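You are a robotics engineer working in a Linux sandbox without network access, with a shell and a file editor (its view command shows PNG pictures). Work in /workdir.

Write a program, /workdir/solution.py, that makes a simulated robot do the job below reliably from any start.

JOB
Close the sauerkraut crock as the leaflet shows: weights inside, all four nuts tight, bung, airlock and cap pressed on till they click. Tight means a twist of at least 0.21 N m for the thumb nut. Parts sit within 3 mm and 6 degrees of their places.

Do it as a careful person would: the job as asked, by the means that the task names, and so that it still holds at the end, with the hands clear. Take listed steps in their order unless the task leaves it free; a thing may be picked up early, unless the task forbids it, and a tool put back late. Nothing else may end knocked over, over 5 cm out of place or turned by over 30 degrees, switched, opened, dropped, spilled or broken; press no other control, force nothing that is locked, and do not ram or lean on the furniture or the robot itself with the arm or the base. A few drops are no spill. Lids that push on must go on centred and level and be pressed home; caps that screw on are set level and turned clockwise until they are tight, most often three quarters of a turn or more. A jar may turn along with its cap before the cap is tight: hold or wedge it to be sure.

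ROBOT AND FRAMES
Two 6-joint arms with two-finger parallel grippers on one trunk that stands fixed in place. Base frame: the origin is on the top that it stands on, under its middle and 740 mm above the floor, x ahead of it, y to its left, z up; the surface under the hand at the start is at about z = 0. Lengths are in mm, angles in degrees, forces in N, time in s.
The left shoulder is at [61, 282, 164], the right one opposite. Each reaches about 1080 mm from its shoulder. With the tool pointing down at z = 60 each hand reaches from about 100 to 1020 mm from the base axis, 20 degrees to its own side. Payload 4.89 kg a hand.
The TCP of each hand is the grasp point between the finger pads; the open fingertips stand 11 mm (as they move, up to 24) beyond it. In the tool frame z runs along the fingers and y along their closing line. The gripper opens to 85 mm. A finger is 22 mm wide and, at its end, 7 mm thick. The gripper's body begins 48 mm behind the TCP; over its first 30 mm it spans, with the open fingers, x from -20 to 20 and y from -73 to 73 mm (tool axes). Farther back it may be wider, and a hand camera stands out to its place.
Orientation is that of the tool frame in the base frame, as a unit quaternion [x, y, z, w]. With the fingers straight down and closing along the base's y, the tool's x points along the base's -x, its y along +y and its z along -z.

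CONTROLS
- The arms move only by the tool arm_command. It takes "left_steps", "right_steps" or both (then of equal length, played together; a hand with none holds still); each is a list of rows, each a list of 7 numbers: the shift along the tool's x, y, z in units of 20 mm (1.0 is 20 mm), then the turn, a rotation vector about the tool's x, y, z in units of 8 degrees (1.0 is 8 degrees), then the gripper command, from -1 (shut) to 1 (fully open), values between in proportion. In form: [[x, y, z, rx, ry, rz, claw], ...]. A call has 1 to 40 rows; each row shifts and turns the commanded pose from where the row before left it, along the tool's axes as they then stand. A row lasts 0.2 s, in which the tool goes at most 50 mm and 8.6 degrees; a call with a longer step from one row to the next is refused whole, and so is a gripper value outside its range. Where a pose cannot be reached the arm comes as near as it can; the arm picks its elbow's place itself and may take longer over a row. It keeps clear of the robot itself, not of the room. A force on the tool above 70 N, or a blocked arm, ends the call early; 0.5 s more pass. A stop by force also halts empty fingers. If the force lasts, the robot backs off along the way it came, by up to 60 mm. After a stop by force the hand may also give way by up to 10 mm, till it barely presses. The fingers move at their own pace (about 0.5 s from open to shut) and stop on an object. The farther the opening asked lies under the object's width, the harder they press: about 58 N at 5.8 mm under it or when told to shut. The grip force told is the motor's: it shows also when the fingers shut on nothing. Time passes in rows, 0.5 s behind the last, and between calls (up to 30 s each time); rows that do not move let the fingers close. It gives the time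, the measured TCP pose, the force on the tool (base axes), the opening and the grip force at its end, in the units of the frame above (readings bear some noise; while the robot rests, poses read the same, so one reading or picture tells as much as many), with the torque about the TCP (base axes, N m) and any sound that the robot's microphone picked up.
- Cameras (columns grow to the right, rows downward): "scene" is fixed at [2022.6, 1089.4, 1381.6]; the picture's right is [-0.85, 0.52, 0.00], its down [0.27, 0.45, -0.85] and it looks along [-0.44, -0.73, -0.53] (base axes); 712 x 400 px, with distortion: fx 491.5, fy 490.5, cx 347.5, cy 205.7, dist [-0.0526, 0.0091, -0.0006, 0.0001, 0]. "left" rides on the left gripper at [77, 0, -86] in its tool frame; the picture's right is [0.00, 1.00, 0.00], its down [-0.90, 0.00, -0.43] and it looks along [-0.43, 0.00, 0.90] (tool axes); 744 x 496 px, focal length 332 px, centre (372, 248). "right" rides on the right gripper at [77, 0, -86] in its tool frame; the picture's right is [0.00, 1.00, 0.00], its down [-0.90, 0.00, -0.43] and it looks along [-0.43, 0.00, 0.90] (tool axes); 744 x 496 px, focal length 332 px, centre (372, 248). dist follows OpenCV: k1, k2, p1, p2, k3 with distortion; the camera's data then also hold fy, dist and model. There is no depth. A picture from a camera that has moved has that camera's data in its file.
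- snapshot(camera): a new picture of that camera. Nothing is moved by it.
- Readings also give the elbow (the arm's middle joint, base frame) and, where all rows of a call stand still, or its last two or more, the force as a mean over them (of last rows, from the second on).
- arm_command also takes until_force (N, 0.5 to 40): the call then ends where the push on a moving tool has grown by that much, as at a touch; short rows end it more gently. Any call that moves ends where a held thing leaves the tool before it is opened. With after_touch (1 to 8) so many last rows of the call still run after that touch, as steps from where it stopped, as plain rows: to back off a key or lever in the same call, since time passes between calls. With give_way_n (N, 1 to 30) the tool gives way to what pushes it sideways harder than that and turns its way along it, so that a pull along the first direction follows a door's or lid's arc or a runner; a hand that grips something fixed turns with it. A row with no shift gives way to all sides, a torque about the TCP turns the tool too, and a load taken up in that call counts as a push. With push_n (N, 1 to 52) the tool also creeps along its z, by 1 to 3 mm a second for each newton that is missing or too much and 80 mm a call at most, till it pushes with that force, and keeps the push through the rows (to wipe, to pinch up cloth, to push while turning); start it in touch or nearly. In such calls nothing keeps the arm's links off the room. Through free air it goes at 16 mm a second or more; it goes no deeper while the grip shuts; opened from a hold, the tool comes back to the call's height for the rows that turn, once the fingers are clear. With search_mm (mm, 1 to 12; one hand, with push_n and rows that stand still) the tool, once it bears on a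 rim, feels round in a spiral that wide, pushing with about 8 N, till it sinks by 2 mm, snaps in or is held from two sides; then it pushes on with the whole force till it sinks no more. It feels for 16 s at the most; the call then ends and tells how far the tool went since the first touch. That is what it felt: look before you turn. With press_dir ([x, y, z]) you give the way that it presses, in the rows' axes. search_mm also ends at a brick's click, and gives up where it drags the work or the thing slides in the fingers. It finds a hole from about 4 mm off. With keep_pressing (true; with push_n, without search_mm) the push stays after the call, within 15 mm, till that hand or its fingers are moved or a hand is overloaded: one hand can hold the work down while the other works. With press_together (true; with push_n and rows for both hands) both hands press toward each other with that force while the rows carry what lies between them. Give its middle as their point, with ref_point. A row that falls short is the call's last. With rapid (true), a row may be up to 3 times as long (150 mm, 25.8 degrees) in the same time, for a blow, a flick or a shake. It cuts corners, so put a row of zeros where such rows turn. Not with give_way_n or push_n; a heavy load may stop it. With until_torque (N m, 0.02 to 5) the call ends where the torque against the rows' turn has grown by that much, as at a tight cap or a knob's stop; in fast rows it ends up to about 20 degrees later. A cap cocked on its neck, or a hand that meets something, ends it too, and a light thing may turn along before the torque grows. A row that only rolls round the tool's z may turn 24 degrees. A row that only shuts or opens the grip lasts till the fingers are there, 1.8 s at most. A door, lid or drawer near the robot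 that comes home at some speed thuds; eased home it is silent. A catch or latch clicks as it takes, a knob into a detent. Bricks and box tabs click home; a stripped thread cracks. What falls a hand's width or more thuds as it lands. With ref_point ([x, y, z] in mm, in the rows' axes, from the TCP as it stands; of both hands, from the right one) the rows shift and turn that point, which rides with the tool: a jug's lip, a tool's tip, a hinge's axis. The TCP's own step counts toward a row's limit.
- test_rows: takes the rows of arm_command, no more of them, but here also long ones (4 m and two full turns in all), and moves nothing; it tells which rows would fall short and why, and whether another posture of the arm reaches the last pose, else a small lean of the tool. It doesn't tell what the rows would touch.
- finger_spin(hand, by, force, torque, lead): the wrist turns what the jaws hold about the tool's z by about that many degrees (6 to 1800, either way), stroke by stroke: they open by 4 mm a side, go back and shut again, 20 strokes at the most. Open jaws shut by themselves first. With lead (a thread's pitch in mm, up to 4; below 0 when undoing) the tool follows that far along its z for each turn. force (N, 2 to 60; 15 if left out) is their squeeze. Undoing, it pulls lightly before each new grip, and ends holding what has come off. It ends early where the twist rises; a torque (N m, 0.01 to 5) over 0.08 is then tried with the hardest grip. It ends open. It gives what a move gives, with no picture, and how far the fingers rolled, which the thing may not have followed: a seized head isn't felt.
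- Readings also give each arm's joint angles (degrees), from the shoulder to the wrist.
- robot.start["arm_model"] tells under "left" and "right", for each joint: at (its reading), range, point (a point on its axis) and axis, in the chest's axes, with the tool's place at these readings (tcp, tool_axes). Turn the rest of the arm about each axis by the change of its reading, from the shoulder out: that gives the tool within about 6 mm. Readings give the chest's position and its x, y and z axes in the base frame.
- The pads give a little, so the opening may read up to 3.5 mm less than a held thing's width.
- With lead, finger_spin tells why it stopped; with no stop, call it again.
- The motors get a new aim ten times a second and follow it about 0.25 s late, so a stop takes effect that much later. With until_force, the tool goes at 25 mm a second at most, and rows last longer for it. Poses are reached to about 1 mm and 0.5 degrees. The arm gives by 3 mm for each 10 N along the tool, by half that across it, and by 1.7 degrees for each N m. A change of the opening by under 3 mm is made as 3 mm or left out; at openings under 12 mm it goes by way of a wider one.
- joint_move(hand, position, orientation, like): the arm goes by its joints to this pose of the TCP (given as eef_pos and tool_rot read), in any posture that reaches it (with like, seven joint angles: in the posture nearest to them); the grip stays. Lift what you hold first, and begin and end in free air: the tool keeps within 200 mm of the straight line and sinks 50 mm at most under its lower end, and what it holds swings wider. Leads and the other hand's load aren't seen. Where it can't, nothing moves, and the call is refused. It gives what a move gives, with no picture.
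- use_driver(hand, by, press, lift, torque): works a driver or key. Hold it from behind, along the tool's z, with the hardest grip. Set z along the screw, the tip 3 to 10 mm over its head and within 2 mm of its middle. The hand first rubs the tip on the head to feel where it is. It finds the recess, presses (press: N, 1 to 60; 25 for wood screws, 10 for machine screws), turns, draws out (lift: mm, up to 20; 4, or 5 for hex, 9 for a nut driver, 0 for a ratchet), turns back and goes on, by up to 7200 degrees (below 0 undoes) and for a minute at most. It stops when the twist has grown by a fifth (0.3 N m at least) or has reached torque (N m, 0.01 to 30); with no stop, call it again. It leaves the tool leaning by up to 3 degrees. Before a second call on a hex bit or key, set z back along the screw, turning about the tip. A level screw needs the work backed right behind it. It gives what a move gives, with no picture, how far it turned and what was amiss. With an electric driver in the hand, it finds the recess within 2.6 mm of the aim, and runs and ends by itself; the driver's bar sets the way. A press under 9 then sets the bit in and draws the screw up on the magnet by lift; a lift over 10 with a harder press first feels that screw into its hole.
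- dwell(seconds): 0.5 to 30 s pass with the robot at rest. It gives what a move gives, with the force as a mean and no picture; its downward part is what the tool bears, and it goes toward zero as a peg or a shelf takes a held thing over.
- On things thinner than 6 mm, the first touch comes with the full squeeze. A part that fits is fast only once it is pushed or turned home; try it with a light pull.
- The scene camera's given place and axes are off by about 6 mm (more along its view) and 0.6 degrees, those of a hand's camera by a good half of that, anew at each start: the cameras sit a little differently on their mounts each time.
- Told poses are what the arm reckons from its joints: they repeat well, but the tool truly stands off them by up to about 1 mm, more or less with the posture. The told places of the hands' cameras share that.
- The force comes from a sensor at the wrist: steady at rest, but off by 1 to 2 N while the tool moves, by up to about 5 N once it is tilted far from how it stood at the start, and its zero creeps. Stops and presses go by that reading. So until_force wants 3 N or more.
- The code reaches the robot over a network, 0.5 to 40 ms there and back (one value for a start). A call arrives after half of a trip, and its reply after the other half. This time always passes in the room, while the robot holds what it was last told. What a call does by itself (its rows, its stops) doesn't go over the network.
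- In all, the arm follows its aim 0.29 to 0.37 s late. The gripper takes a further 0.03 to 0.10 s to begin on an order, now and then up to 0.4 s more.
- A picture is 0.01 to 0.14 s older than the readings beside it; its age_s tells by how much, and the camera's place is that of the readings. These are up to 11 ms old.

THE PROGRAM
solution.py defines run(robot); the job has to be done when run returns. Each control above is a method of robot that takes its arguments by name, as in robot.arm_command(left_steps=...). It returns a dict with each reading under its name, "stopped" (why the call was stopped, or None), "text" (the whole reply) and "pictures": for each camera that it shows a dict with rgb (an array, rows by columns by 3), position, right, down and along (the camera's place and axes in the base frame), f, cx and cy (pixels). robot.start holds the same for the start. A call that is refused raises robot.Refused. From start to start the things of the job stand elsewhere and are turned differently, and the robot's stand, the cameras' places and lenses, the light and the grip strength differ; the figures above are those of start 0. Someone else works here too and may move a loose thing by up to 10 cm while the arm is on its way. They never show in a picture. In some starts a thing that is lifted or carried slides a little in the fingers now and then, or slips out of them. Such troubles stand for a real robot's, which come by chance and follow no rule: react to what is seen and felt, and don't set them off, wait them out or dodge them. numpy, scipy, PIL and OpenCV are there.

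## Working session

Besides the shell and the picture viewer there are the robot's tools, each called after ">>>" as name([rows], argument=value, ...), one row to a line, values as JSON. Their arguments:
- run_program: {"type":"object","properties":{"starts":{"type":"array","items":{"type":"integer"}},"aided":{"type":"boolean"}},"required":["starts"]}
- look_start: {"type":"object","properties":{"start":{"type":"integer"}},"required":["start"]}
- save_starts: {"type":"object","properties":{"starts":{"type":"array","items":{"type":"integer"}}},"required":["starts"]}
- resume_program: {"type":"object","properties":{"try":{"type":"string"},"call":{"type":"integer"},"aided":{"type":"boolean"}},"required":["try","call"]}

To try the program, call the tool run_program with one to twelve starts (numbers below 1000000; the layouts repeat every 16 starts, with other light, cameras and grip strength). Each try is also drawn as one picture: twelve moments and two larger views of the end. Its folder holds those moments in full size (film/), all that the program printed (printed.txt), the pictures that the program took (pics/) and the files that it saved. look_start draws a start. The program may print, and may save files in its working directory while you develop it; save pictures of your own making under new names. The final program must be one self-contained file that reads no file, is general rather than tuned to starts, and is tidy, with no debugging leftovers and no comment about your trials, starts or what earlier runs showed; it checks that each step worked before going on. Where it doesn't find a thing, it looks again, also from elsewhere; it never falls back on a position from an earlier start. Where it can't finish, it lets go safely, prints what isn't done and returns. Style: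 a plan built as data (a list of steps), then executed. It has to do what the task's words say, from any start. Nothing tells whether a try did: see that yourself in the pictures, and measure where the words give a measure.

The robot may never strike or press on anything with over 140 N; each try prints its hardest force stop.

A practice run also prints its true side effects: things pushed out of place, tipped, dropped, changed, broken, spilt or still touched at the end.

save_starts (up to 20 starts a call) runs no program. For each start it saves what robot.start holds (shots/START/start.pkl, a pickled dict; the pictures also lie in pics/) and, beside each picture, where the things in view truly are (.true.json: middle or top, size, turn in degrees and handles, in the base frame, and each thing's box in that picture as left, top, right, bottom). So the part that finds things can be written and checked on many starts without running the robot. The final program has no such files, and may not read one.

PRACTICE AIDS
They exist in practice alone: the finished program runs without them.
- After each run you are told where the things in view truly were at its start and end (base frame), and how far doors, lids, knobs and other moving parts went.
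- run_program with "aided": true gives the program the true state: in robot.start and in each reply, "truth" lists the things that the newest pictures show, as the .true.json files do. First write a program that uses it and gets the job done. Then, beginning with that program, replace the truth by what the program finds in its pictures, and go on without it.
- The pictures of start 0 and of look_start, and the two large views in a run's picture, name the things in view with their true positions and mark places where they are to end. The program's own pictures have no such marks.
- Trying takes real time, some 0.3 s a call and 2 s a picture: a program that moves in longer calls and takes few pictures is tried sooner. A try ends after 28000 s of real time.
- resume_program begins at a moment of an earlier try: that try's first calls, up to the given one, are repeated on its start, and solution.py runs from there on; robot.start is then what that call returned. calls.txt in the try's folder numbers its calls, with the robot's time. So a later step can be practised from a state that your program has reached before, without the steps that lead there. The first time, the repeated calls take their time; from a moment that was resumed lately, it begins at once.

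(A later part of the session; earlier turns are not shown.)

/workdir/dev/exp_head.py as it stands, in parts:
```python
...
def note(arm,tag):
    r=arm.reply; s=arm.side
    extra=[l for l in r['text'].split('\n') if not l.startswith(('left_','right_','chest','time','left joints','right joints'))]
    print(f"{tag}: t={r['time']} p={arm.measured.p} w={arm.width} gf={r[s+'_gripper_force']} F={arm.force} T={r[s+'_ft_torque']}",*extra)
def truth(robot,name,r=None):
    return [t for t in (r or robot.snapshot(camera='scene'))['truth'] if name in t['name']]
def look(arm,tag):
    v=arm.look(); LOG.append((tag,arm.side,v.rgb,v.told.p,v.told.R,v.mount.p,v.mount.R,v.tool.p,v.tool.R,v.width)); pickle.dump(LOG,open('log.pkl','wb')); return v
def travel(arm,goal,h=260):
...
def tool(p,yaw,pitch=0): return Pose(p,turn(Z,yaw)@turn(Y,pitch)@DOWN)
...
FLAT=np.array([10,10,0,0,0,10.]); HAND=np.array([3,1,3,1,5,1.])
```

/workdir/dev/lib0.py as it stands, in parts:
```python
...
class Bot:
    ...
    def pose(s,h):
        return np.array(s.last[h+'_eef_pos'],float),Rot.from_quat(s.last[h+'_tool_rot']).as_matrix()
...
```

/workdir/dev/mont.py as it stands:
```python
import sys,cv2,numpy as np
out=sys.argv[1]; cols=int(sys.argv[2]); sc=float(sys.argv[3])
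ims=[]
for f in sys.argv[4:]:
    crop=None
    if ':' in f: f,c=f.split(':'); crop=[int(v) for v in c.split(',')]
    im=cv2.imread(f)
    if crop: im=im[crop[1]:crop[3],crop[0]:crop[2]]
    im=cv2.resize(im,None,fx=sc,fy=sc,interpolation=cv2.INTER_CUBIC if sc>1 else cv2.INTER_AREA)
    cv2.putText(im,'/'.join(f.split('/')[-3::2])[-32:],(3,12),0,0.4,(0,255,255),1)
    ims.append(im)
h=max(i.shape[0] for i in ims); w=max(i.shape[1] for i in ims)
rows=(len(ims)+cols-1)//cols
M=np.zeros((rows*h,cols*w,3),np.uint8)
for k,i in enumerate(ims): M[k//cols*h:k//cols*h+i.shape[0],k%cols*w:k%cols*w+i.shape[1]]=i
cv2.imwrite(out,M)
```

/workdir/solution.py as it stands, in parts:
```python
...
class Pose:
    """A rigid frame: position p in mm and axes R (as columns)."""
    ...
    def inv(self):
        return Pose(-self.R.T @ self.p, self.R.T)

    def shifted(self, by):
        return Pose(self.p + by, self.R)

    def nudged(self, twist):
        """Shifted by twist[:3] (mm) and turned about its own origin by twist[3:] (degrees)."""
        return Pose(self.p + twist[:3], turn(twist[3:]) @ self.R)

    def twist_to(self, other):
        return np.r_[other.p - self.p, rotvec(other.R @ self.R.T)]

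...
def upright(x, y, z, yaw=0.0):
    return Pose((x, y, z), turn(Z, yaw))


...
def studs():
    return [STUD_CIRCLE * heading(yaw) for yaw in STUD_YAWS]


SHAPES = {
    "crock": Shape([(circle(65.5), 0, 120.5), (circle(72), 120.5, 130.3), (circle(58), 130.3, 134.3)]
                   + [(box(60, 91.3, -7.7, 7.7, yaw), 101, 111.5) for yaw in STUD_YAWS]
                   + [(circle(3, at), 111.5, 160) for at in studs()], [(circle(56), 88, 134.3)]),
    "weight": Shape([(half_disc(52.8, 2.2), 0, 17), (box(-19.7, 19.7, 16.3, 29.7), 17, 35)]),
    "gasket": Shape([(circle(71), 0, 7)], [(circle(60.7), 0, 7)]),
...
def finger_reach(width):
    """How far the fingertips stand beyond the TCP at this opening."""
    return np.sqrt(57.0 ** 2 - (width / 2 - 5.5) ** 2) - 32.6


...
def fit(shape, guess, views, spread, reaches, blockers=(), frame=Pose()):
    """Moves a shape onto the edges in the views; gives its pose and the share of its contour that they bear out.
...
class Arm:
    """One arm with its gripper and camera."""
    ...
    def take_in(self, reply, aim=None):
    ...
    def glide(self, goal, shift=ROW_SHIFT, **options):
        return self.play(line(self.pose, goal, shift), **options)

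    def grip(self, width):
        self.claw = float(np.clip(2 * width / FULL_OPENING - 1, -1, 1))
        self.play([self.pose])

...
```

```bash
cd /workdir && cat > dev/exp2.py <<'EOF'
MOUNT={'left':[2.51,-3.22,9.01,0.32,0.09,0.25],'right':[0.33,-0.13,-2.59,-0.14,0.36,-0.11]}
def arms(robot):
    st=robot.start
    s0=pickle.load(open('/workdir/shots/0/start.pkl','rb')) if False else None
    print(list(st.keys()), list(st['pictures']))
    A={}
    for s in ('left','right'):
        if s not in st['pictures']: st['pictures'][s]=robot.snapshot(camera=s)['pictures'][s]
        A[s]=Arm(robot,s); A[s].mount=Pose().nudged(np.array(MOUNT[s]))
    return A
def run(robot):
    A=arms(robot); a=A['left']; A['right'].claw=0.4
    travel(A['right'],tool((420,-300,400),0))
    crock=upright(522,48,0,89)
    hold=tool((0,0,9+finger_reach(27)),0)
    guess=upright(546,276,4,0)
    travel(a,(guess@hold).shifted(60*Z),260)
    v=look(a,'nut pre')
    part,sc=max((fit(SHAPES['nut'],upright(*guess.p,y),[v],FLAT,(8,6,4,3,2,2)) for y in (-20,0,20)),key=lambda r:r[1]); print(part.p,part.yaw,sc)
    a.grip(38); a.glide((part@hold).shifted(20*Z)); a.glide(part@hold,10,until_force=6); note(a,'down')
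    a.grip(0); note(a,'shut'); a.glide(a.pose.shifted(40*Z),15); note(a,'lifted')
    stud=crock(studs()[0]); print(stud)
    travel(a,(upright(*stud[:2],180,0)@hold),260)
    v=look(a,'nut hover')
    held,sc=fit(SHAPES['nut'],v.tool@hold.inv(),[v],HAND,(6,4,3,2,2),frame=v.tool); print('in hand',hold.inv().twist_to(v.tool.inv()@held),sc)
    lid,sc=fit(SHAPES['lid'],crock@upright(0,0,137),[v],FLAT,(6,4,3,2,2),[(SHAPES['nut'],held)]); print('lid',lid.p,lid.yaw,sc)
    stud=lid(studs()[0]); print(stud)
    a.glide(upright(*stud[:2],165,0)@hold,10); look(a,'nut low')
    a.glide(upright(*stud[:2],145,0)@hold,4,until_force=5); note(a,'touch'); print('foot',(a.measured@hold.inv()).p)
    look(a,'touch')
    r=a.take_in(robot.arm_command(left_steps=[[0,0,0,0,0,0,-1]]*3,push_n=8,search_mm=3)); note(a,'search'); print('foot',(a.measured@hold.inv()).p)
    look(a,'search')
    for i in range(2):
        r=a.take_in(robot.finger_spin(hand='left',by=720,lead=1.0,torque=0.3)); note(a,'spin'); print('foot',(a.measured@hold.inv()).p,a.measured.yaw,a.q)
        look(a,'spin'); print(truth(robot,'nut'))
EOF
cat src/[1-5]*.py dev/exp_head.py dev/exp2.py > solution.py
```

```text
(no output)
```

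>>> resume_program(try="009_start0", call=80, aided=true)

```text
start 0: the program ran to its end; ended at 237 s after 24 calls; force stops 0; side effects: none; picture: runs/010_start0/film.png
truly, at the start (base frame, mm): kraut crock middle [522.0, 48.0, 81.0], turned 89.0 degrees; stoneware weight middle [460.0, -96.0, 22.0], turned 26.0 degrees; stoneware weight middle [639.0, -316.0, 22.0], turned 90.0 degrees; crock gasket middle [482.0, -297.0, 16.0], turned 90.0 degrees; crock lid middle [618.0, -151.0, 19.0], turned 90.0 degrees; airlock float middle [446.0, 423.0, 20.0], turned -143.0 degrees; thumb nut middle [654.0, 282.0, 14.0], turned -9.0 degrees; thumb nut middle [401.0, 55.0, 10.0], turned 144.0 degrees; thumb nut middle [646.0, 4.0, 10.0], turned -59.0 degrees; thumb nut middle [546.0, 276.0, 14.0], turned -44.0 degrees; rubber bung middle [445.0, 202.0, 16.0], turned 22.0 degrees; airlock cup middle [531.0, 345.0, 21.0], turned -153.0 degrees; airlock cap middle [647.0, 381.0, 10.0], turned 90.0 degrees; lid tray middle [552.0, -225.0, 6.0], turned 90.0 degrees; airlock tray middle [557.0, 341.0, 13.0], turned 90.0 degrees; crock leaflet middle [201.0, 46.0, 133.0], turned 96.0 degrees
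truly, at the end (base frame, mm): kraut crock middle [521.0, 50.0, 81.0], turned 89.0 degrees; crock gasket middle [521.0, 50.0, 134.0], turned 91.0 degrees; crock lid middle [522.0, 50.0, 152.0], turned 89.0 degrees; airlock float middle [446.0, 423.0, 20.0], turned -143.0 degrees; thumb nut middle [654.0, 282.0, 14.0], turned -9.0 degrees; thumb nut middle [401.0, 55.0, 10.0], turned 144.0 degrees; thumb nut middle [646.0, 4.0, 10.0], turned -59.0 degrees; thumb nut middle [463.0, 110.0, 161.0], turned -61.0 degrees; rubber bung middle [445.0, 202.0, 16.0], turned 22.0 degrees; airlock cup middle [532.0, 342.0, 21.0], turned -65.0 degrees; airlock cap middle [647.0, 381.0, 10.0], turned 90.0 degrees; crock leaflet middle [202.0, 47.0, 133.0], turned 96.0 degrees; airlock tray middle [557.0, 341.0, 13.0], turned 90.0 degrees; lid tray middle [552.0, -225.0, 6.0], turned 90.0 degrees
w=38.4 gf=0.1 F=[0.3 0.2 0.2] T=[-0.03, 0.05, 0.0]
shut: t=124.6 p=[545.6 275.8  36.8] w=29.5 gf=57.5 F=[ 0.4 -0.3  0.1] T=[0.03, 0.05, 0.0]
lifted: t=125.8 p=[545.3 275.7  76.9] w=29.5 gf=58.0 F=[ 0.2  0.2 -0.5] T=[-0.03, 0.02, -0.01]
[463.65 108.42   0.  ]
in hand [-1.05 -0.24  1.46 -0.1   0.2   0.11] 0.7426962988389219
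lid [521.62  48.6  137.  ] 88.50276344424343 0.49742451788539077
[463.79 109.52 137.  ]
touch: t=131.4 p=[463.1 109.4 187.5] w=29.5 gf=57.4 F=[ 0.5 -0.4  0.8] T=[0.01, 0.02, -0.02] stopped in row 4 (left hand): the force on the tool changed by as much as was asked; the commanded pose now lies on the row's line, as far along as the tool got
foot [463.1  109.4  154.66]
search: t=136.3 p=[462.3 109.8 187.6] w=29.5 gf=57.8 F=[ 1.1 -3.5  1.2] T=[0.06, 0.03, 0.02] the left tool went since the first touch: [-0.8, 0.6, 0.0] stopped in row 3 (left hand): it sank and bears again, or is held from two sides; the commanded pose is now the measured one
foot [462.83 109.67 154.77]
spin: t=187.0 p=[462.3 109.7 184.8] w=44.4 gf=0.1 F=[-0.5  0.  -0.1] T=[0.02, -0.05, -0.02] fingers rolled: 720.0 strokes: 6
foot [462.56 109.57 151.97] 179.88632384481065 [ 22.3   4.1 110.2 114.9  90.   22.2]
[{'name': 'thumb nut', 'centre': [654.0, 282.0, 14.0], 'size': [30.0, 30.0, 20.0], 'yaw': -9.0, 'tilt': 0, 'foot_top_z': [4.0, 24.0]}, {'name': 'thumb nut', 'centre': [401.0, 55.0, 10.0], 'size': [30.0, 30.0, 20.0], 'yaw': 144.0, 'tilt': 0, 'foot_top_z': [0.0, 20.0]}, {'name': 'thumb nut', 'centre': [646.0, 4.0, 10.0], 'size': [30.0, 30.0, 20.0], 'yaw': -59.0, 'tilt': 0, 'foot_top_z': [0.0, 20.0]}, {'name': 'thumb nut', 'centre': [463.0, 110.0, 163.0], 'size': [30.0, 30.0, 20.0], 'yaw': -61.0, 'tilt': 0, 'foot_top_z': [153.0, 173.0]}]
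spin: t=237.1 p=[462.3 110.1 183. ] w=44.4 gf=0.0 F=[ 0.2 -0.2  0. ] T=[0.06, 0.02, -0.01] fingers rolled: 720.0 strokes: 6
foot [463.02 109.64 150.18] 179.66502555630805 [ 22.2   3.8 111.2 116.5  89.7  21.8]
[{'name': 'thumb nut', 'centre': [654.0, 282.0, 14.0], 'size': [30.0, 30.0, 20.0], 'yaw': -9.0, 'tilt': 0, 'foot_top_z': [4.0, 24.0]}, {'name': 'thumb nut', 'centre': [401.0, 55.0, 10.0], 'size': [30.0, 30.0, 20.0], 'yaw': 144.0, 'tilt': 0, 'foot_top_z': [0.0, 20.0]}, {'name': 'thumb nut', 'centre': [646.0, 4.0, 10.0], 'size': [30.0, 30.0, 20.0], 'yaw': -59.0, 'tilt': 0, 'foot_top_z': [0.0, 20.0]}, {'name': 'thumb nut', 'centre': [463.0, 110.0, 161.0], 'size': [30.0, 30.0, 20.0], 'yaw': -61.0, 'tilt': 0, 'foot_top_z': [151.0, 171.0]}]
```

```bash
cd /workdir && head -8 runs/010_start0/printed.txt | cut -c1-400; ls runs/010_start0/pics | tail -24; tail -25 runs/010_start0/calls.txt; python3 dev/mont.py /tmp/m1.png 3 0.85 $(ls runs/010_start0/pics/*left.png | tail -7)
```

```text
['stopped', 'text', 'time', 'left_eef_pos', 'left_tool_rot', 'left_ft_force', 'left_ft_torque', 'left_width', 'left_gripper_force', 'left_joint angles', 'left_elbow', 'right_eef_pos', 'right_tool_rot', 'right_ft_force', 'right_ft_torque', 'right_width', 'right_gripper_force', 'right_joint angles', 'right_elbow', 'chest position', 'chest axes', 'taken', 'truth', 'pictures', 'arm_model'] ['scene']
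[545.4  276.19   4.  ] 16.325831513785822 0.6495416397909358
down: t=123.6 p=[545.6 275.8  36.8] w=38.4 gf=0.1 F=[0.3 0.2 0.2] T=[-0.03, 0.05, 0.0]
shut: t=124.6 p=[545.6 275.8  36.8] w=29.5 gf=57.5 F=[ 0.4 -0.3  0.1] T=[0.03, 0.05, 0.0]
lifted: t=125.8 p=[545.3 275.7  76.9] w=29.5 gf=58.0 F=[ 0.2  0.2 -0.5] T=[-0.03, 0.02, -0.01]
[463.65 108.42   0.  ]
in hand [-1.05 -0.24  1.46 -0.1   0.2   0.11] 0.7426962988389219
lid [521.62  48.6  137.  ] 88.50276344424343 0.49742451788539077
098_scene.json
098_scene.png
099_left.json
099_left.png
100_right.json
100_right.png
104_left.json
104_left.png
112_left.json
112_left.png
114_left.json
114_left.png
116_left.json
116_left.png
119_left.json
119_left.png
122_left.json
122_left.png
123_scene.json
123_scene.png
126_left.json
126_left.png
127_scene.json
127_scene.png
80 113.6 s snapshot
81 113.7 s snapshot
82 113.7 s snapshot
83 116.8 s arm_command
84 119.6 s arm_command
85 119.6 s snapshot
86 120.9 s arm_command
87 122.1 s arm_command
88 123.6 s arm_command
89 124.6 s arm_command
90 125.8 s arm_command
91 128.8 s arm_command
92 128.8 s snapshot
93 129.9 s arm_command
94 130.0 s snapshot
95 131.4 s arm_command
96 131.5 s snapshot
97 136.3 s arm_command
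98 136.3 s snapshot
99 187.0 s finger_spin
100 187.0 s snapshot
101 187.1 s snapshot
102 237.1 s finger_spin
103 237.2 s snapshot
104 237.2 s snapshot
```

View /tmp/m1.png

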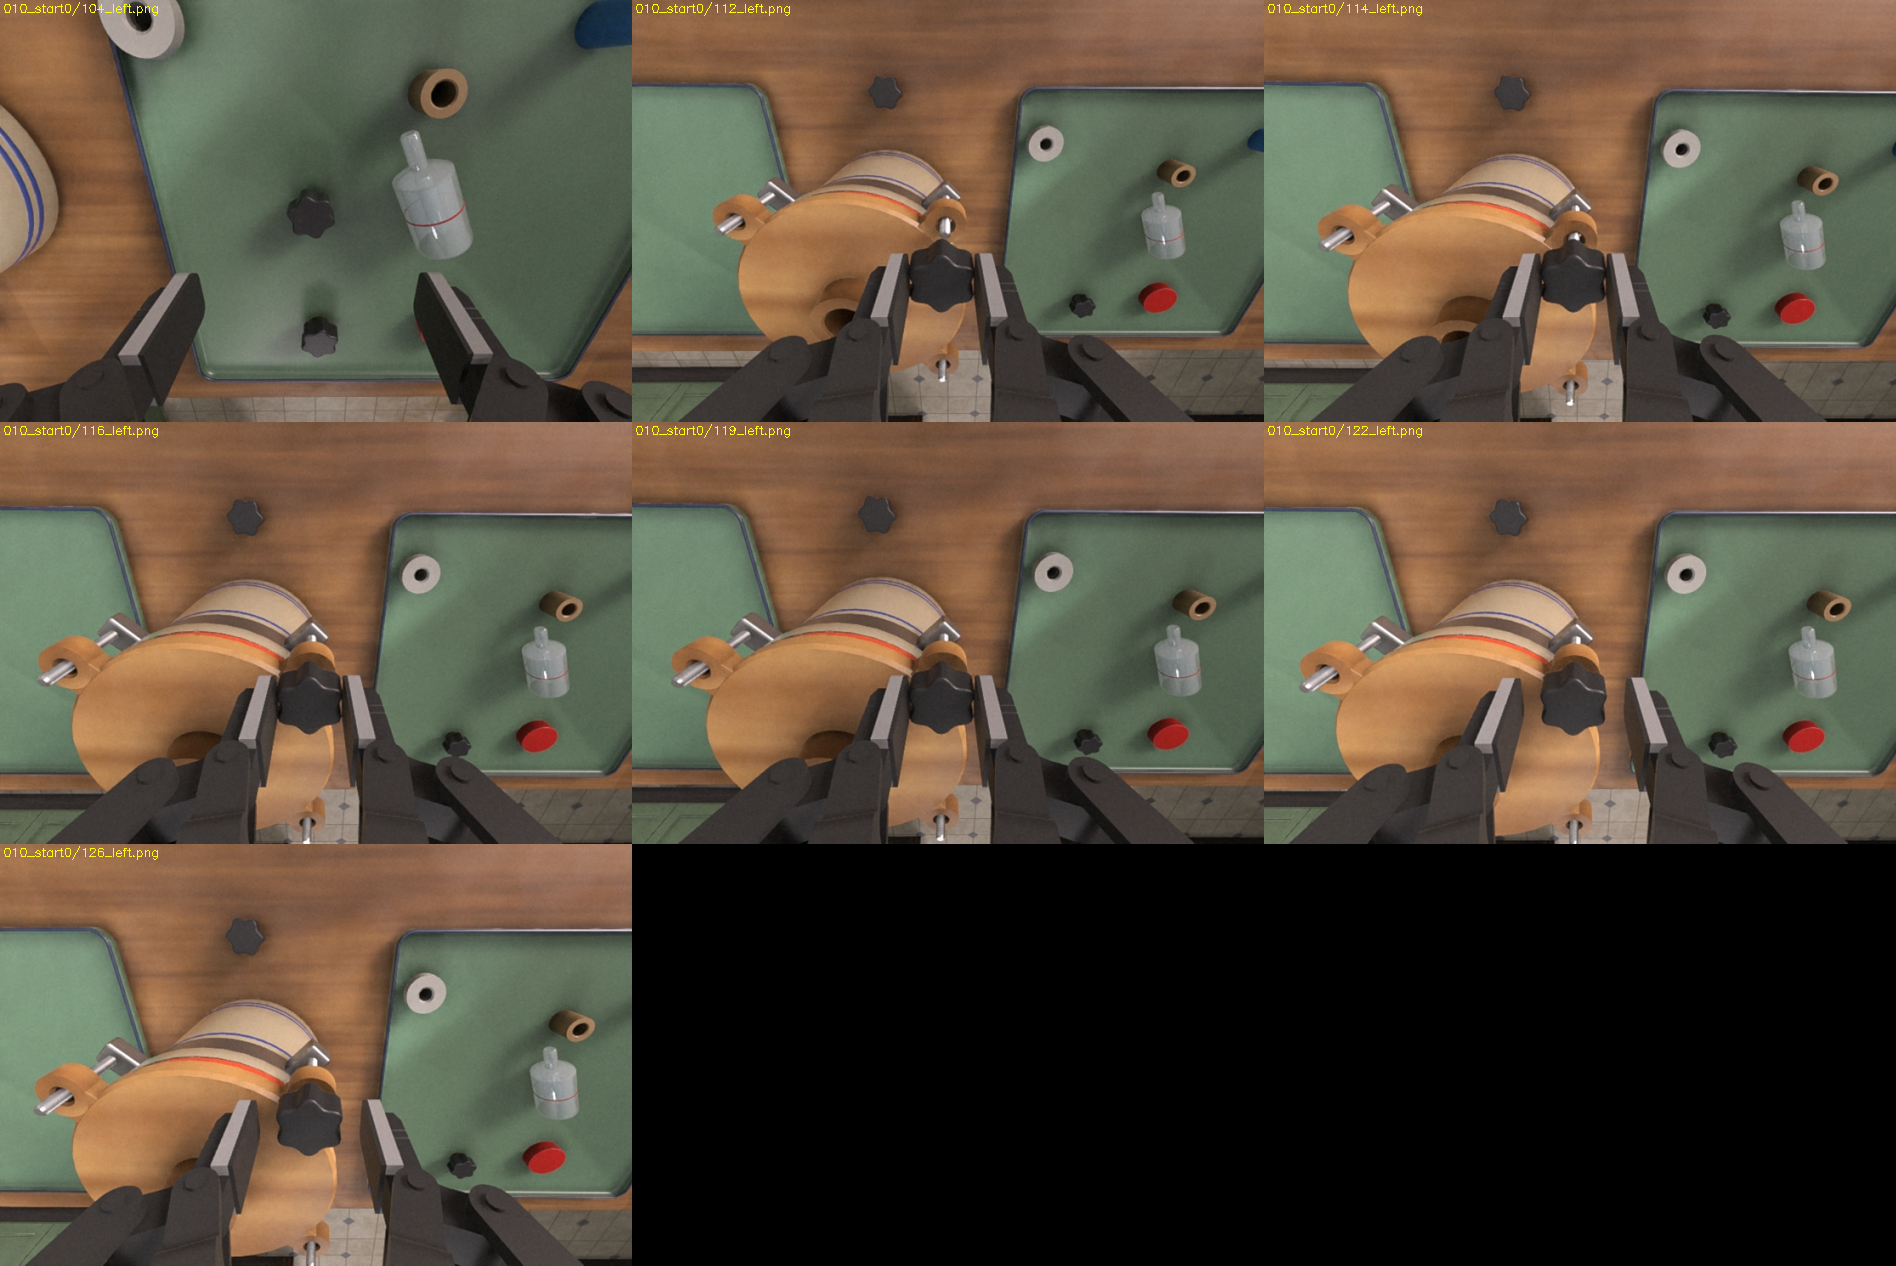

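```bash
cd /workdir && cat > dev/exp_res.py <<'EOF'
MOUNT={'left':[2.51,-3.22,9.01,0.32,0.09,0.25],'right':[0.33,-0.13,-2.59,-0.14,0.36,-0.11]}
def arms(robot):
    st=robot.start
    A={}
    for s in ('left','right'):
        if s not in st['pictures']: st['pictures'][s]=robot.snapshot(camera=s)['pictures'][s]
        A[s]=Arm(robot,s); A[s].mount=Pose().nudged(np.array(MOUNT[s])); A[s].claw=min(1,2*A[s].width/85-1)
    return A
def tr(robot,*names):
    for t in robot.snapshot(camera='scene')['truth']:
        if any(n in t['name'] for n in names): print('   ',t['name'],t['centre'],t['yaw'],t.get('tilt'),t.get('foot_top_z'))
EOF
cat > dev/exp3.py <<'EOF'
def run(robot):
    A=arms(robot); a=A['left']
    crock=upright(522,50,0,89)
    hold=tool((0,0,9+finger_reach(30)),0)
    def spin(**k):
        a.take_in(robot.finger_spin(hand='left',**k)); note(a,'spin'); print('foot',(a.measured@hold.inv()).p,a.measured.yaw,a.q); a.claw=2*a.width/85-1
        tr(robot,'nut','crock')
    spin(by=1800,lead=1.0,torque=0.3)
    a.glide(a.pose.shifted(50*Z)); a.grip(85)
    for k,g in ((1,(654,282,4)),(2,(646,4,0)),(3,(401,55,0))):
        guess=upright(*g,0 if k==1 else 0)
        travel(a,(guess@hold).shifted(60*Z if k==1 else 200*Z),260)
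        v=look(a,'nut pre')
        part,sc=max((fit(SHAPES['nut'],upright(*guess.p,y),[v],FLAT,(8,6,4,3,2,2)) for y in (-20,0,20)),key=lambda r:r[1]); print(part.p,part.yaw,sc)
        part=upright(*part.p,{1:0,2:160,3:0}[k])
        if k==2: part=upright(*part.p,-20)@Pose(R=np.eye(3)); part=upright(*part.p,160)
        a.grip(40); travel(a,(part@hold).shifted(20*Z),260 if k>1 else 90); a.glide(part@hold,10,until_force=6); note(a,'down')
        a.grip(0); note(a,'shut'); a.glide(a.pose.shifted(40*Z),15)
        stud=crock(studs()[k])
        travel(a,(upright(*stud[:2],180,0)@hold),260)
        v=look(a,'nut hover')
        held,sc=max((fit(SHAPES['nut'],v.tool@hold.inv()@upright(0,0,0,y),[v],np.array([3,1,3,1,5,20]),(6,4,3,2,2),frame=v.tool) for y in (-20,0,20)),key=lambda r:r[1]); print('in hand',hold.inv().twist_to(v.tool.inv()@held),sc)
        lid,sc=fit(SHAPES['lid'],crock@upright(0,0,137),[v],FLAT,(6,4,3,2,2),[(SHAPES['nut'],held)]); print('lid',lid.p,lid.yaw,sc)
        c,sc=fit(SHAPES['crock'],crock,[v],FLAT,(6,4,3,2,2),[(SHAPES['nut'],held),(SHAPES['lid'],lid)]); print('crock',c.p,c.yaw,sc)
        stud=lid(studs()[k]); print(stud,c(studs()[k]))
        a.glide(upright(*stud[:2],165,0)@hold,10)
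        a.glide(upright(*stud[:2],145,0)@hold,4,until_force=5); note(a,'touch'); print('foot',(a.measured@hold.inv()).p)
        look(a,'touch')
        if k==1:
            spin(by=1800,lead=1.0,torque=0.05); spin(by=1800,lead=1.0,torque=0.05); spin(by=720,lead=1.0,torque=0.3)
        if k==2:
            spin(by=1800,lead=1.0,torque=0.3); spin(by=1800,lead=1.0,torque=0.3)
        if k==3:
            spin(by=1800,lead=1.0,torque=0.3,force=30); spin(by=1800,lead=1.0,torque=0.3,force=30); spin(by=360,lead=1.0,torque=0.3,force=30)
        look(a,'spun')
        a.glide(a.pose.shifted(50*Z)); a.grip(85)
EOF
cat src/[1-5]*.py dev/exp_head.py dev/exp_res.py dev/exp3.py > solution.py
```

```text
(no output)
```

>>> resume_program(try="010_start0", call=104, aided=true)

```text
start 0: the program crashed; ended at 420 s after 30 calls; force stops 0; side effects: none; picture: runs/011_start0/film.png
truly, at the start (base frame, mm): kraut crock middle [522.0, 48.0, 81.0], turned 89.0 degrees; stoneware weight middle [460.0, -96.0, 22.0], turned 26.0 degrees; stoneware weight middle [639.0, -316.0, 22.0], turned 90.0 degrees; crock gasket middle [482.0, -297.0, 16.0], turned 90.0 degrees; crock lid middle [618.0, -151.0, 19.0], turned 90.0 degrees; airlock float middle [446.0, 423.0, 20.0], turned -143.0 degrees; thumb nut middle [654.0, 282.0, 14.0], turned -9.0 degrees; thumb nut middle [401.0, 55.0, 10.0], turned 144.0 degrees; thumb nut middle [646.0, 4.0, 10.0], turned -59.0 degrees; thumb nut middle [546.0, 276.0, 14.0], turned -44.0 degrees; rubber bung middle [445.0, 202.0, 16.0], turned 22.0 degrees; airlock cup middle [531.0, 345.0, 21.0], turned -153.0 degrees; airlock cap middle [647.0, 381.0, 10.0], turned 90.0 degrees; lid tray middle [552.0, -225.0,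 6.0], turned 90.0 degrees; airlock tray middle [557.0, 341.0, 13.0], turned 90.0 degrees; crock leaflet middle [201.0, 46.0, 133.0], turned 96.0 degrees
truly, at the end (base frame, mm): kraut crock middle [521.0, 50.0, 81.0], turned 89.0 degrees; crock gasket middle [521.0, 50.0, 134.0], turned 90.0 degrees; crock lid middle [520.0, 51.0, 159.0], turned 89.0 degrees; airlock float middle [446.0, 423.0, 20.0], turned -143.0 degrees; thumb nut middle [593.0, 1.0, 15.0], turned 47.0 degrees; thumb nut middle [401.0, 55.0, 10.0], turned 144.0 degrees; thumb nut middle [649.0, 4.0, 10.0], turned -58.0 degrees; thumb nut middle [462.0, 110.0, 158.0], turned 112.0 degrees; rubber bung middle [445.0, 202.0, 16.0], turned 22.0 degrees; airlock cup middle [532.0, 342.0, 21.0], turned -65.0 degrees; airlock cap middle [647.0, 381.0, 10.0], turned 90.0 degrees; lid tray middle [552.0, -225.0, 6.0], turned 90.0 degrees; airlock tray middle [557.0, 341.0, 13.0], turned 90.0 degrees
rock [521.0, 50.0, 81.0] 89.0 0 [0.0, 161.0]
    crock gasket [521.0, 50.0, 134.0] 90.0 0 [130.0, 137.0]
    crock lid [520.0, 51.0, 159.0] 89.0 6 [133.0, 185.0]
    thumb nut [582.0, -5.0, 175.0] -14.0 6 [163.0, 187.0]
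    thumb nut [401.0, 55.0, 10.0] 144.0 0 [0.0, 20.0]
    thumb nut [646.0, 4.0, 10.0] -59.0 0 [0.0, 20.0]
    thumb nut [462.0, 110.0, 158.0] 112.0 0 [148.0, 168.0]
    crock leaflet [212.0, 40.0, 133.0] 94.0 0 [0.0, 265.0]
spin: t=412.7 p=[585.6  -7.3 201.1] w=0.0 gf=46.3 F=[-0.5 -0.8 -0.3] T=[0.13, -0.06, -0.02] heard: thud fingers rolled: 180.0 strokes: 2 stopped: the grip shut on nothing
foot [585.47  -7.1  168.5 ] 179.54232601321965 [ 27.8  26.1  79.  104.8  90.2  27.3]
    kraut crock [521.0, 50.0, 81.0] 89.0 0 [0.0, 161.0]
    crock gasket [521.0, 50.0, 134.0] 90.0 0 [130.0, 137.0]
    crock lid [520.0, 51.0, 159.0] 89.0 6 [133.0, 185.0]
    thumb nut [593.0, 1.0, 15.0] 47.0 90 [-4.0, 34.0]
    thumb nut [401.0, 55.0, 10.0] 144.0 0 [0.0, 20.0]
    thumb nut [649.0, 4.0, 10.0] -58.0 0 [0.0, 20.0]
    thumb nut [462.0, 110.0, 158.0] 112.0 0 [148.0, 168.0]
    crock leaflet [212.0, 40.0, 133.0] 94.0 0 [0.0, 265.0]
spin: t=414.9 p=[585.6  -7.3 201.1] w=0.0 gf=47.1 F=[-0.3 -0.3 -0.1] T=[0.06, -0.03, -0.02] fingers rolled: 0.0 strokes: 0 stopped: the jaws are shut, and hold nothing
foot [585.47  -7.1  168.5 ] 179.54232601321965 [ 27.8  26.1  79.  104.8  90.2  27.3]
    kraut crock [521.0, 50.0, 81.0] 89.0 0 [0.0, 161.0]
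    crock gasket [521.0, 50.0, 134.0] 90.0 0 [130.0, 137.0]
    crock lid [520.0, 51.0, 159.0] 89.0 6 [133.0, 185.0]
    thumb nut [593.0, 1.0, 15.0] 47.0 90 [-4.0, 34.0]
    thumb nut [401.0, 55.0, 10.0] 144.0 0 [0.0, 20.0]
    thumb nut [649.0, 4.0, 10.0] -58.0 0 [0.0, 20.0]
    thumb nut [462.0, 110.0, 158.0] 112.0 0 [148.0, 168.0]
    crock leaflet [212.0, 40.0, 133.0] 94.0 0 [0.0, 265.0]
[647.6    3.64  -0.  ] 1.3856341096658138 0.841009313968307
Traceback (most recent call last):
  File "solution.py", line 604, in run
    a.grip(40); travel(a,(part@hold).shifted(20*Z),260 if k>1 else 90); a.glide(part@hold,10,until_force=6); note(a,'down')
                ~~~~~~^^^^^^^^^^^^^^^^^^^^^^^^^^^^^^^^^^^^^^^^^^^^^^^^
  File "solution.py", line 562, in travel
    raise RuntimeError('no way')
RuntimeError: no way
```

```bash
cd /workdir && cut -c1-420 runs/011_start0/printed.txt | grep -v leaflet
```

```text
spin: t=300.1 p=[461.6 109.9 179.8] w=43.7 gf=0.1 F=[-0.4  0.6 -0.1] T=[-0.07, -0.03, -0.02] fingers rolled: 867.0 strokes: 7 stopped: the twist at the wrist rose to the torque asked for
foot [462.09 109.28 147.21] 28.01986837762354 [  22.     4.   111.5  116.6   89.3 -130.1]
    kraut crock [521.0, 50.0, 81.0] 89.0 0 [0.0, 161.0]
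    crock gasket [521.0, 51.0, 134.0] 91.0 0 [130.0, 137.0]
    crock lid [520.0, 51.0, 160.0] 89.0 6 [133.0, 186.0]
    thumb nut [654.0, 282.0, 14.0] -9.0 0 [4.0, 24.0]
    thumb nut [401.0, 55.0, 10.0] 144.0 0 [0.0, 20.0]
    thumb nut [646.0, 4.0, 10.0] -59.0 0 [0.0, 20.0]
    thumb nut [462.0, 110.0, 158.0] 105.0 0 [148.0, 168.0]
[653.51 281.75   4.  ] -10.44973899503308 0.7191938283657808
down: t=312.6 p=[654.  281.8  36.9] w=40.1 gf=0.0 F=[0.1 0.  0.2] T=[0.01, 0.02, 0.01]
shut: t=313.6 p=[653.9 281.8  37.1] w=29.3 gf=57.9 F=[-0.3 -0.1  1. ] T=[0.02, 0.0, 0.0]
in hand [-0.21 -0.16  1.81  0.03  0.51  9.43] 0.7233926753464268
lid [521.62  51.08 137.  ] 89.60298253282116 0.20468626154742564
crock [520.82  50.01  -0.  ] 89.30495010521666 0.4050997044385268
[580.6   -8.73 137.  ] [579.49 -10.1   -0.  ]
touch: t=320.9 p=[581.   -8.3 197.3] w=29.3 gf=57.7 F=[-0.5  0.3  1.4] T=[0.0, -0.01, -0.01] stopped in row 3 (left hand): the force on the tool changed by as much as was asked; the commanded pose now lies on the row's line, as far along as the tool got
foot [581.07  -8.56 164.7 ]
spin: t=383.8 p=[584.   -7.1 203.6] w=43.2 gf=0.0 F=[-0.6 -0.3  0.3] T=[0.04, -0.07, -0.02] fingers rolled: 1080.0 strokes: 7
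foot [584.13  -6.84 171.  ] -0.34468621722072074 [  27.9   25.8   79.2  104.8   90.5 -152.4]
    kraut crock [521.0, 50.0, 81.0] 89.0 0 [0.0, 161.0]
    crock gasket [521.0, 50.0, 134.0] 90.0 0 [130.0, 137.0]
    crock lid [520.0, 51.0, 159.0] 89.0 6 [133.0, 185.0]
    thumb nut [582.0, -5.0, 175.0] -14.0 6 [163.0, 187.0]
    thumb nut [401.0, 55.0, 10.0] 144.0 0 [0.0, 20.0]
    thumb nut [646.0, 4.0, 10.0] -59.0 0 [0.0, 20.0]
    thumb nut [462.0, 110.0, 158.0] 112.0 0 [148.0, 168.0]
spin: t=412.7 p=[585.6  -7.3 201.1] w=0.0 gf=46.3 F=[-0.5 -0.8 -0.3] T=[0.13, -0.06, -0.02] heard: thud fingers rolled: 180.0 strokes: 2 stopped: the grip shut on nothing
foot [585.47  -7.1  168.5 ] 179.54232601321965 [ 27.8  26.1  79.  104.8  90.2  27.3]
    kraut crock [521.0, 50.0, 81.0] 89.0 0 [0.0, 161.0]
    crock gasket [521.0, 50.0, 134.0] 90.0 0 [130.0, 137.0]
    crock lid [520.0, 51.0, 159.0] 89.0 6 [133.0, 185.0]
    thumb nut [593.0, 1.0, 15.0] 47.0 90 [-4.0, 34.0]
    thumb nut [401.0, 55.0, 10.0] 144.0 0 [0.0, 20.0]
    thumb nut [649.0, 4.0, 10.0] -58.0 0 [0.0, 20.0]
    thumb nut [462.0, 110.0, 158.0] 112.0 0 [148.0, 168.0]
spin: t=414.9 p=[585.6  -7.3 201.1] w=0.0 gf=47.1 F=[-0.3 -0.3 -0.1] T=[0.06, -0.03, -0.02] fingers rolled: 0.0 strokes: 0 stopped: the jaws are shut, and hold nothing
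foot [585.47  -7.1  168.5 ] 179.54232601321965 [ 27.8  26.1  79.  104.8  90.2  27.3]
    kraut crock [521.0, 50.0, 81.0] 89.0 0 [0.0, 161.0]
    crock gasket [521.0, 50.0, 134.0] 90.0 0 [130.0, 137.0]
    crock lid [520.0, 51.0, 159.0] 89.0 6 [133.0, 185.0]
    thumb nut [593.0, 1.0, 15.0] 47.0 90 [-4.0, 34.0]
    thumb nut [401.0, 55.0, 10.0] 144.0 0 [0.0, 20.0]
    thumb nut [649.0, 4.0, 10.0] -58.0 0 [0.0, 20.0]
    thumb nut [462.0, 110.0, 158.0] 112.0 0 [148.0, 168.0]
[647.6    3.64  -0.  ] 1.3856341096658138 0.841009313968307
Traceback (most recent call last):
  File "solution.py", line 604, in run
    a.grip(40); travel(a,(part@hold).shifted(20*Z),260 if k>1 else 90); a.glide(part@hold,10,until_force=6); note(a,'down')
                ~~~~~~^^^^^^^^^^^^^^^^^^^^^^^^^^^^^^^^^^^^^^^^^^^^^^^^
  File "solution.py", line 562, in travel
    raise RuntimeError('no way')
RuntimeError: no way
```

```bash
cd /workdir; grep -n -E "leaflet|spin:" runs/011_start0/printed.txt | cut -c1-150; grep -n leaflet runs/009_start0/printed.txt | cut -c1-200; python3 dev/mont.py /tmp/m1.png 3 0.85 $(ls runs/011_start0/pics/*left.png | tail -5) $(ls runs/011_start0/pics/*scene.png | tail -1); cat shots/0/pics/000_scene.true.json | head -c 2500
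```

```text
1:spin: t=300.1 p=[461.6 109.9 179.8] w=43.7 gf=0.1 F=[-0.4  0.6 -0.1] T=[-0.07, -0.03, -0.02] fingers rolled: 867.0 strokes: 7 stopped: the twist at 
10:    crock leaflet [202.0, 47.0, 133.0] 96.0 0 [0.0, 265.0]
20:spin: t=383.8 p=[584.   -7.1 203.6] w=43.2 gf=0.0 F=[-0.6 -0.3  0.3] T=[0.04, -0.07, -0.02] fingers rolled: 1080.0 strokes: 7
29:    crock leaflet [212.0, 40.0, 133.0] 94.0 0 [0.0, 265.0]
30:spin: t=412.7 p=[585.6  -7.3 201.1] w=0.0 gf=46.3 F=[-0.5 -0.8 -0.3] T=[0.13, -0.06, -0.02] heard: thud fingers rolled: 180.0 strokes: 2 stopped: t
39:    crock leaflet [212.0, 40.0, 133.0] 94.0 0 [0.0, 265.0]
40:spin: t=414.9 p=[585.6  -7.3 201.1] w=0.0 gf=47.1 F=[-0.3 -0.3 -0.1] T=[0.06, -0.03, -0.02] fingers rolled: 0.0 strokes: 0 stopped: the jaws are sh
49:    crock leaflet [212.0, 40.0, 133.0] 94.0 0 [0.0, 265.0]
{"time_s": 0.0, "things": [{"name": "kraut crock", "centre": [522.0, 48.0, 81.0], "size": [144.0, 144.0, 161.0], "yaw": 89.0, "tilt": 0, "foot_top_z": [0.0, 161.0], "box": [497, 231, 543, 281]}, {"name": "stoneware weight", "centre": [460.0, -96.0, 22.0], "size": [106.0, 51.0, 36.0], "yaw": 26.0, "tilt": 0, "foot_top_z": [4.0, 40.0], "box": [492, 240, 505, 254]}, {"name": "stoneware weight", "centre": [639.0, -316.0, 22.0], "size": [106.0, 51.0, 36.0], "yaw": 90.0, "tilt": 0, "foot_top_z": [4.0, 40.0], "box": [430, 230, 448, 244]}, {"name": "crock gasket", "centre": [482.0, -297.0, 16.0], "size": [142.0, 142.0, 7.0], "yaw": 90.0, "tilt": 0, "foot_top_z": [12.0, 19.0], "box": [453, 219, 483, 237]}, {"name": "crock lid", "centre": [618.0, -151.0, 19.0], "size": [148.0, 148.0, 30.0], "yaw": 90.0, "tilt": 0, "foot_top_z": [4.0, 34.0], "box": [447, 240, 490, 267]}, {"name": "airlock float", "centre": [446.0, 423.0, 20.0], "size": [22.0, 22.0, 31.0],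 "yaw": -143.0, "tilt": 0, "foot_top_z": [4.0, 35.0], "box": [597, 309, 605, 319]}, {"name": "thumb nut", "centre": [654.0, 282.0, 14.0], "size": [30.0, 30.0, 20.0], "yaw": -9.0, "tilt": 0, "foot_top_z": [4.0, 24.0], "box": [533, 309, 541, 316]}, {"name": "thumb nut", "centre": [401.0, 55.0, 10.0], "size": [30.0, 30.0, 20.0], "yaw": 144.0, "tilt": 0, "foot_top_z": [0.0, 20.0], "box": [534, 258, 539, 265]}, {"name": "thumb nut", "centre": [646.0, 4.0, 10.0], "size": [30.0, 30.0, 20.0], "yaw": -59.0, "tilt": 0, "foot_top_z": [0.0, 20.0], "box": [485, 270, 491, 277]}, {"name": "thumb nut", "centre": [546.0, 276.0, 14.0], "size": [30.0, 30.0, 20.0], "yaw": -44.0, "tilt": 0, "foot_top_z": [4.0, 24.0], "box": [550, 298, 559, 305]}, {"name": "rubber bung", "centre": [445.0, 202.0, 16.0], "size": [32.0, 32.0, 23.0], "yaw": 22.0, "tilt": 0, "foot_top_z": [4.0, 27.0], "box": [552, 278, 560, 286]}, {"name": "airlock cup", "centre": [531.0, 345.0, 21.0], "size": [34.0, 34.0, 75.0], "yaw": -153.0, "tilt": 90, "foot_top_z": [4.0, 38.0], "box": [564, 303, 576, 318]}, {"name": "airlock cap", "centre": [647.0, 381.0, 10.0], "size": [41.0, 41.0, 12.0], "yaw": 90.0, "tilt": 0, "foot_top_z": [4.0, 16.0], "box": [552, 323, 564, 334]}, {"name": "lid tray", "centre": [552.0, -225.0, 6.0], "size": [330.0, 320.0, 12.0], "yaw": 90.0, "tilt": 0, "foot_top_z": [0.0, 12.0], "box": [421, 215, 506, 272]}, {"name": "airlock tray", "centre": [557.0, 341.0, 13.0], "size": [330.0, 320.0, 26.0], "yaw": 90.0, "tilt": 0, "foot_top_z": [0.0, 26.0], "box":
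```

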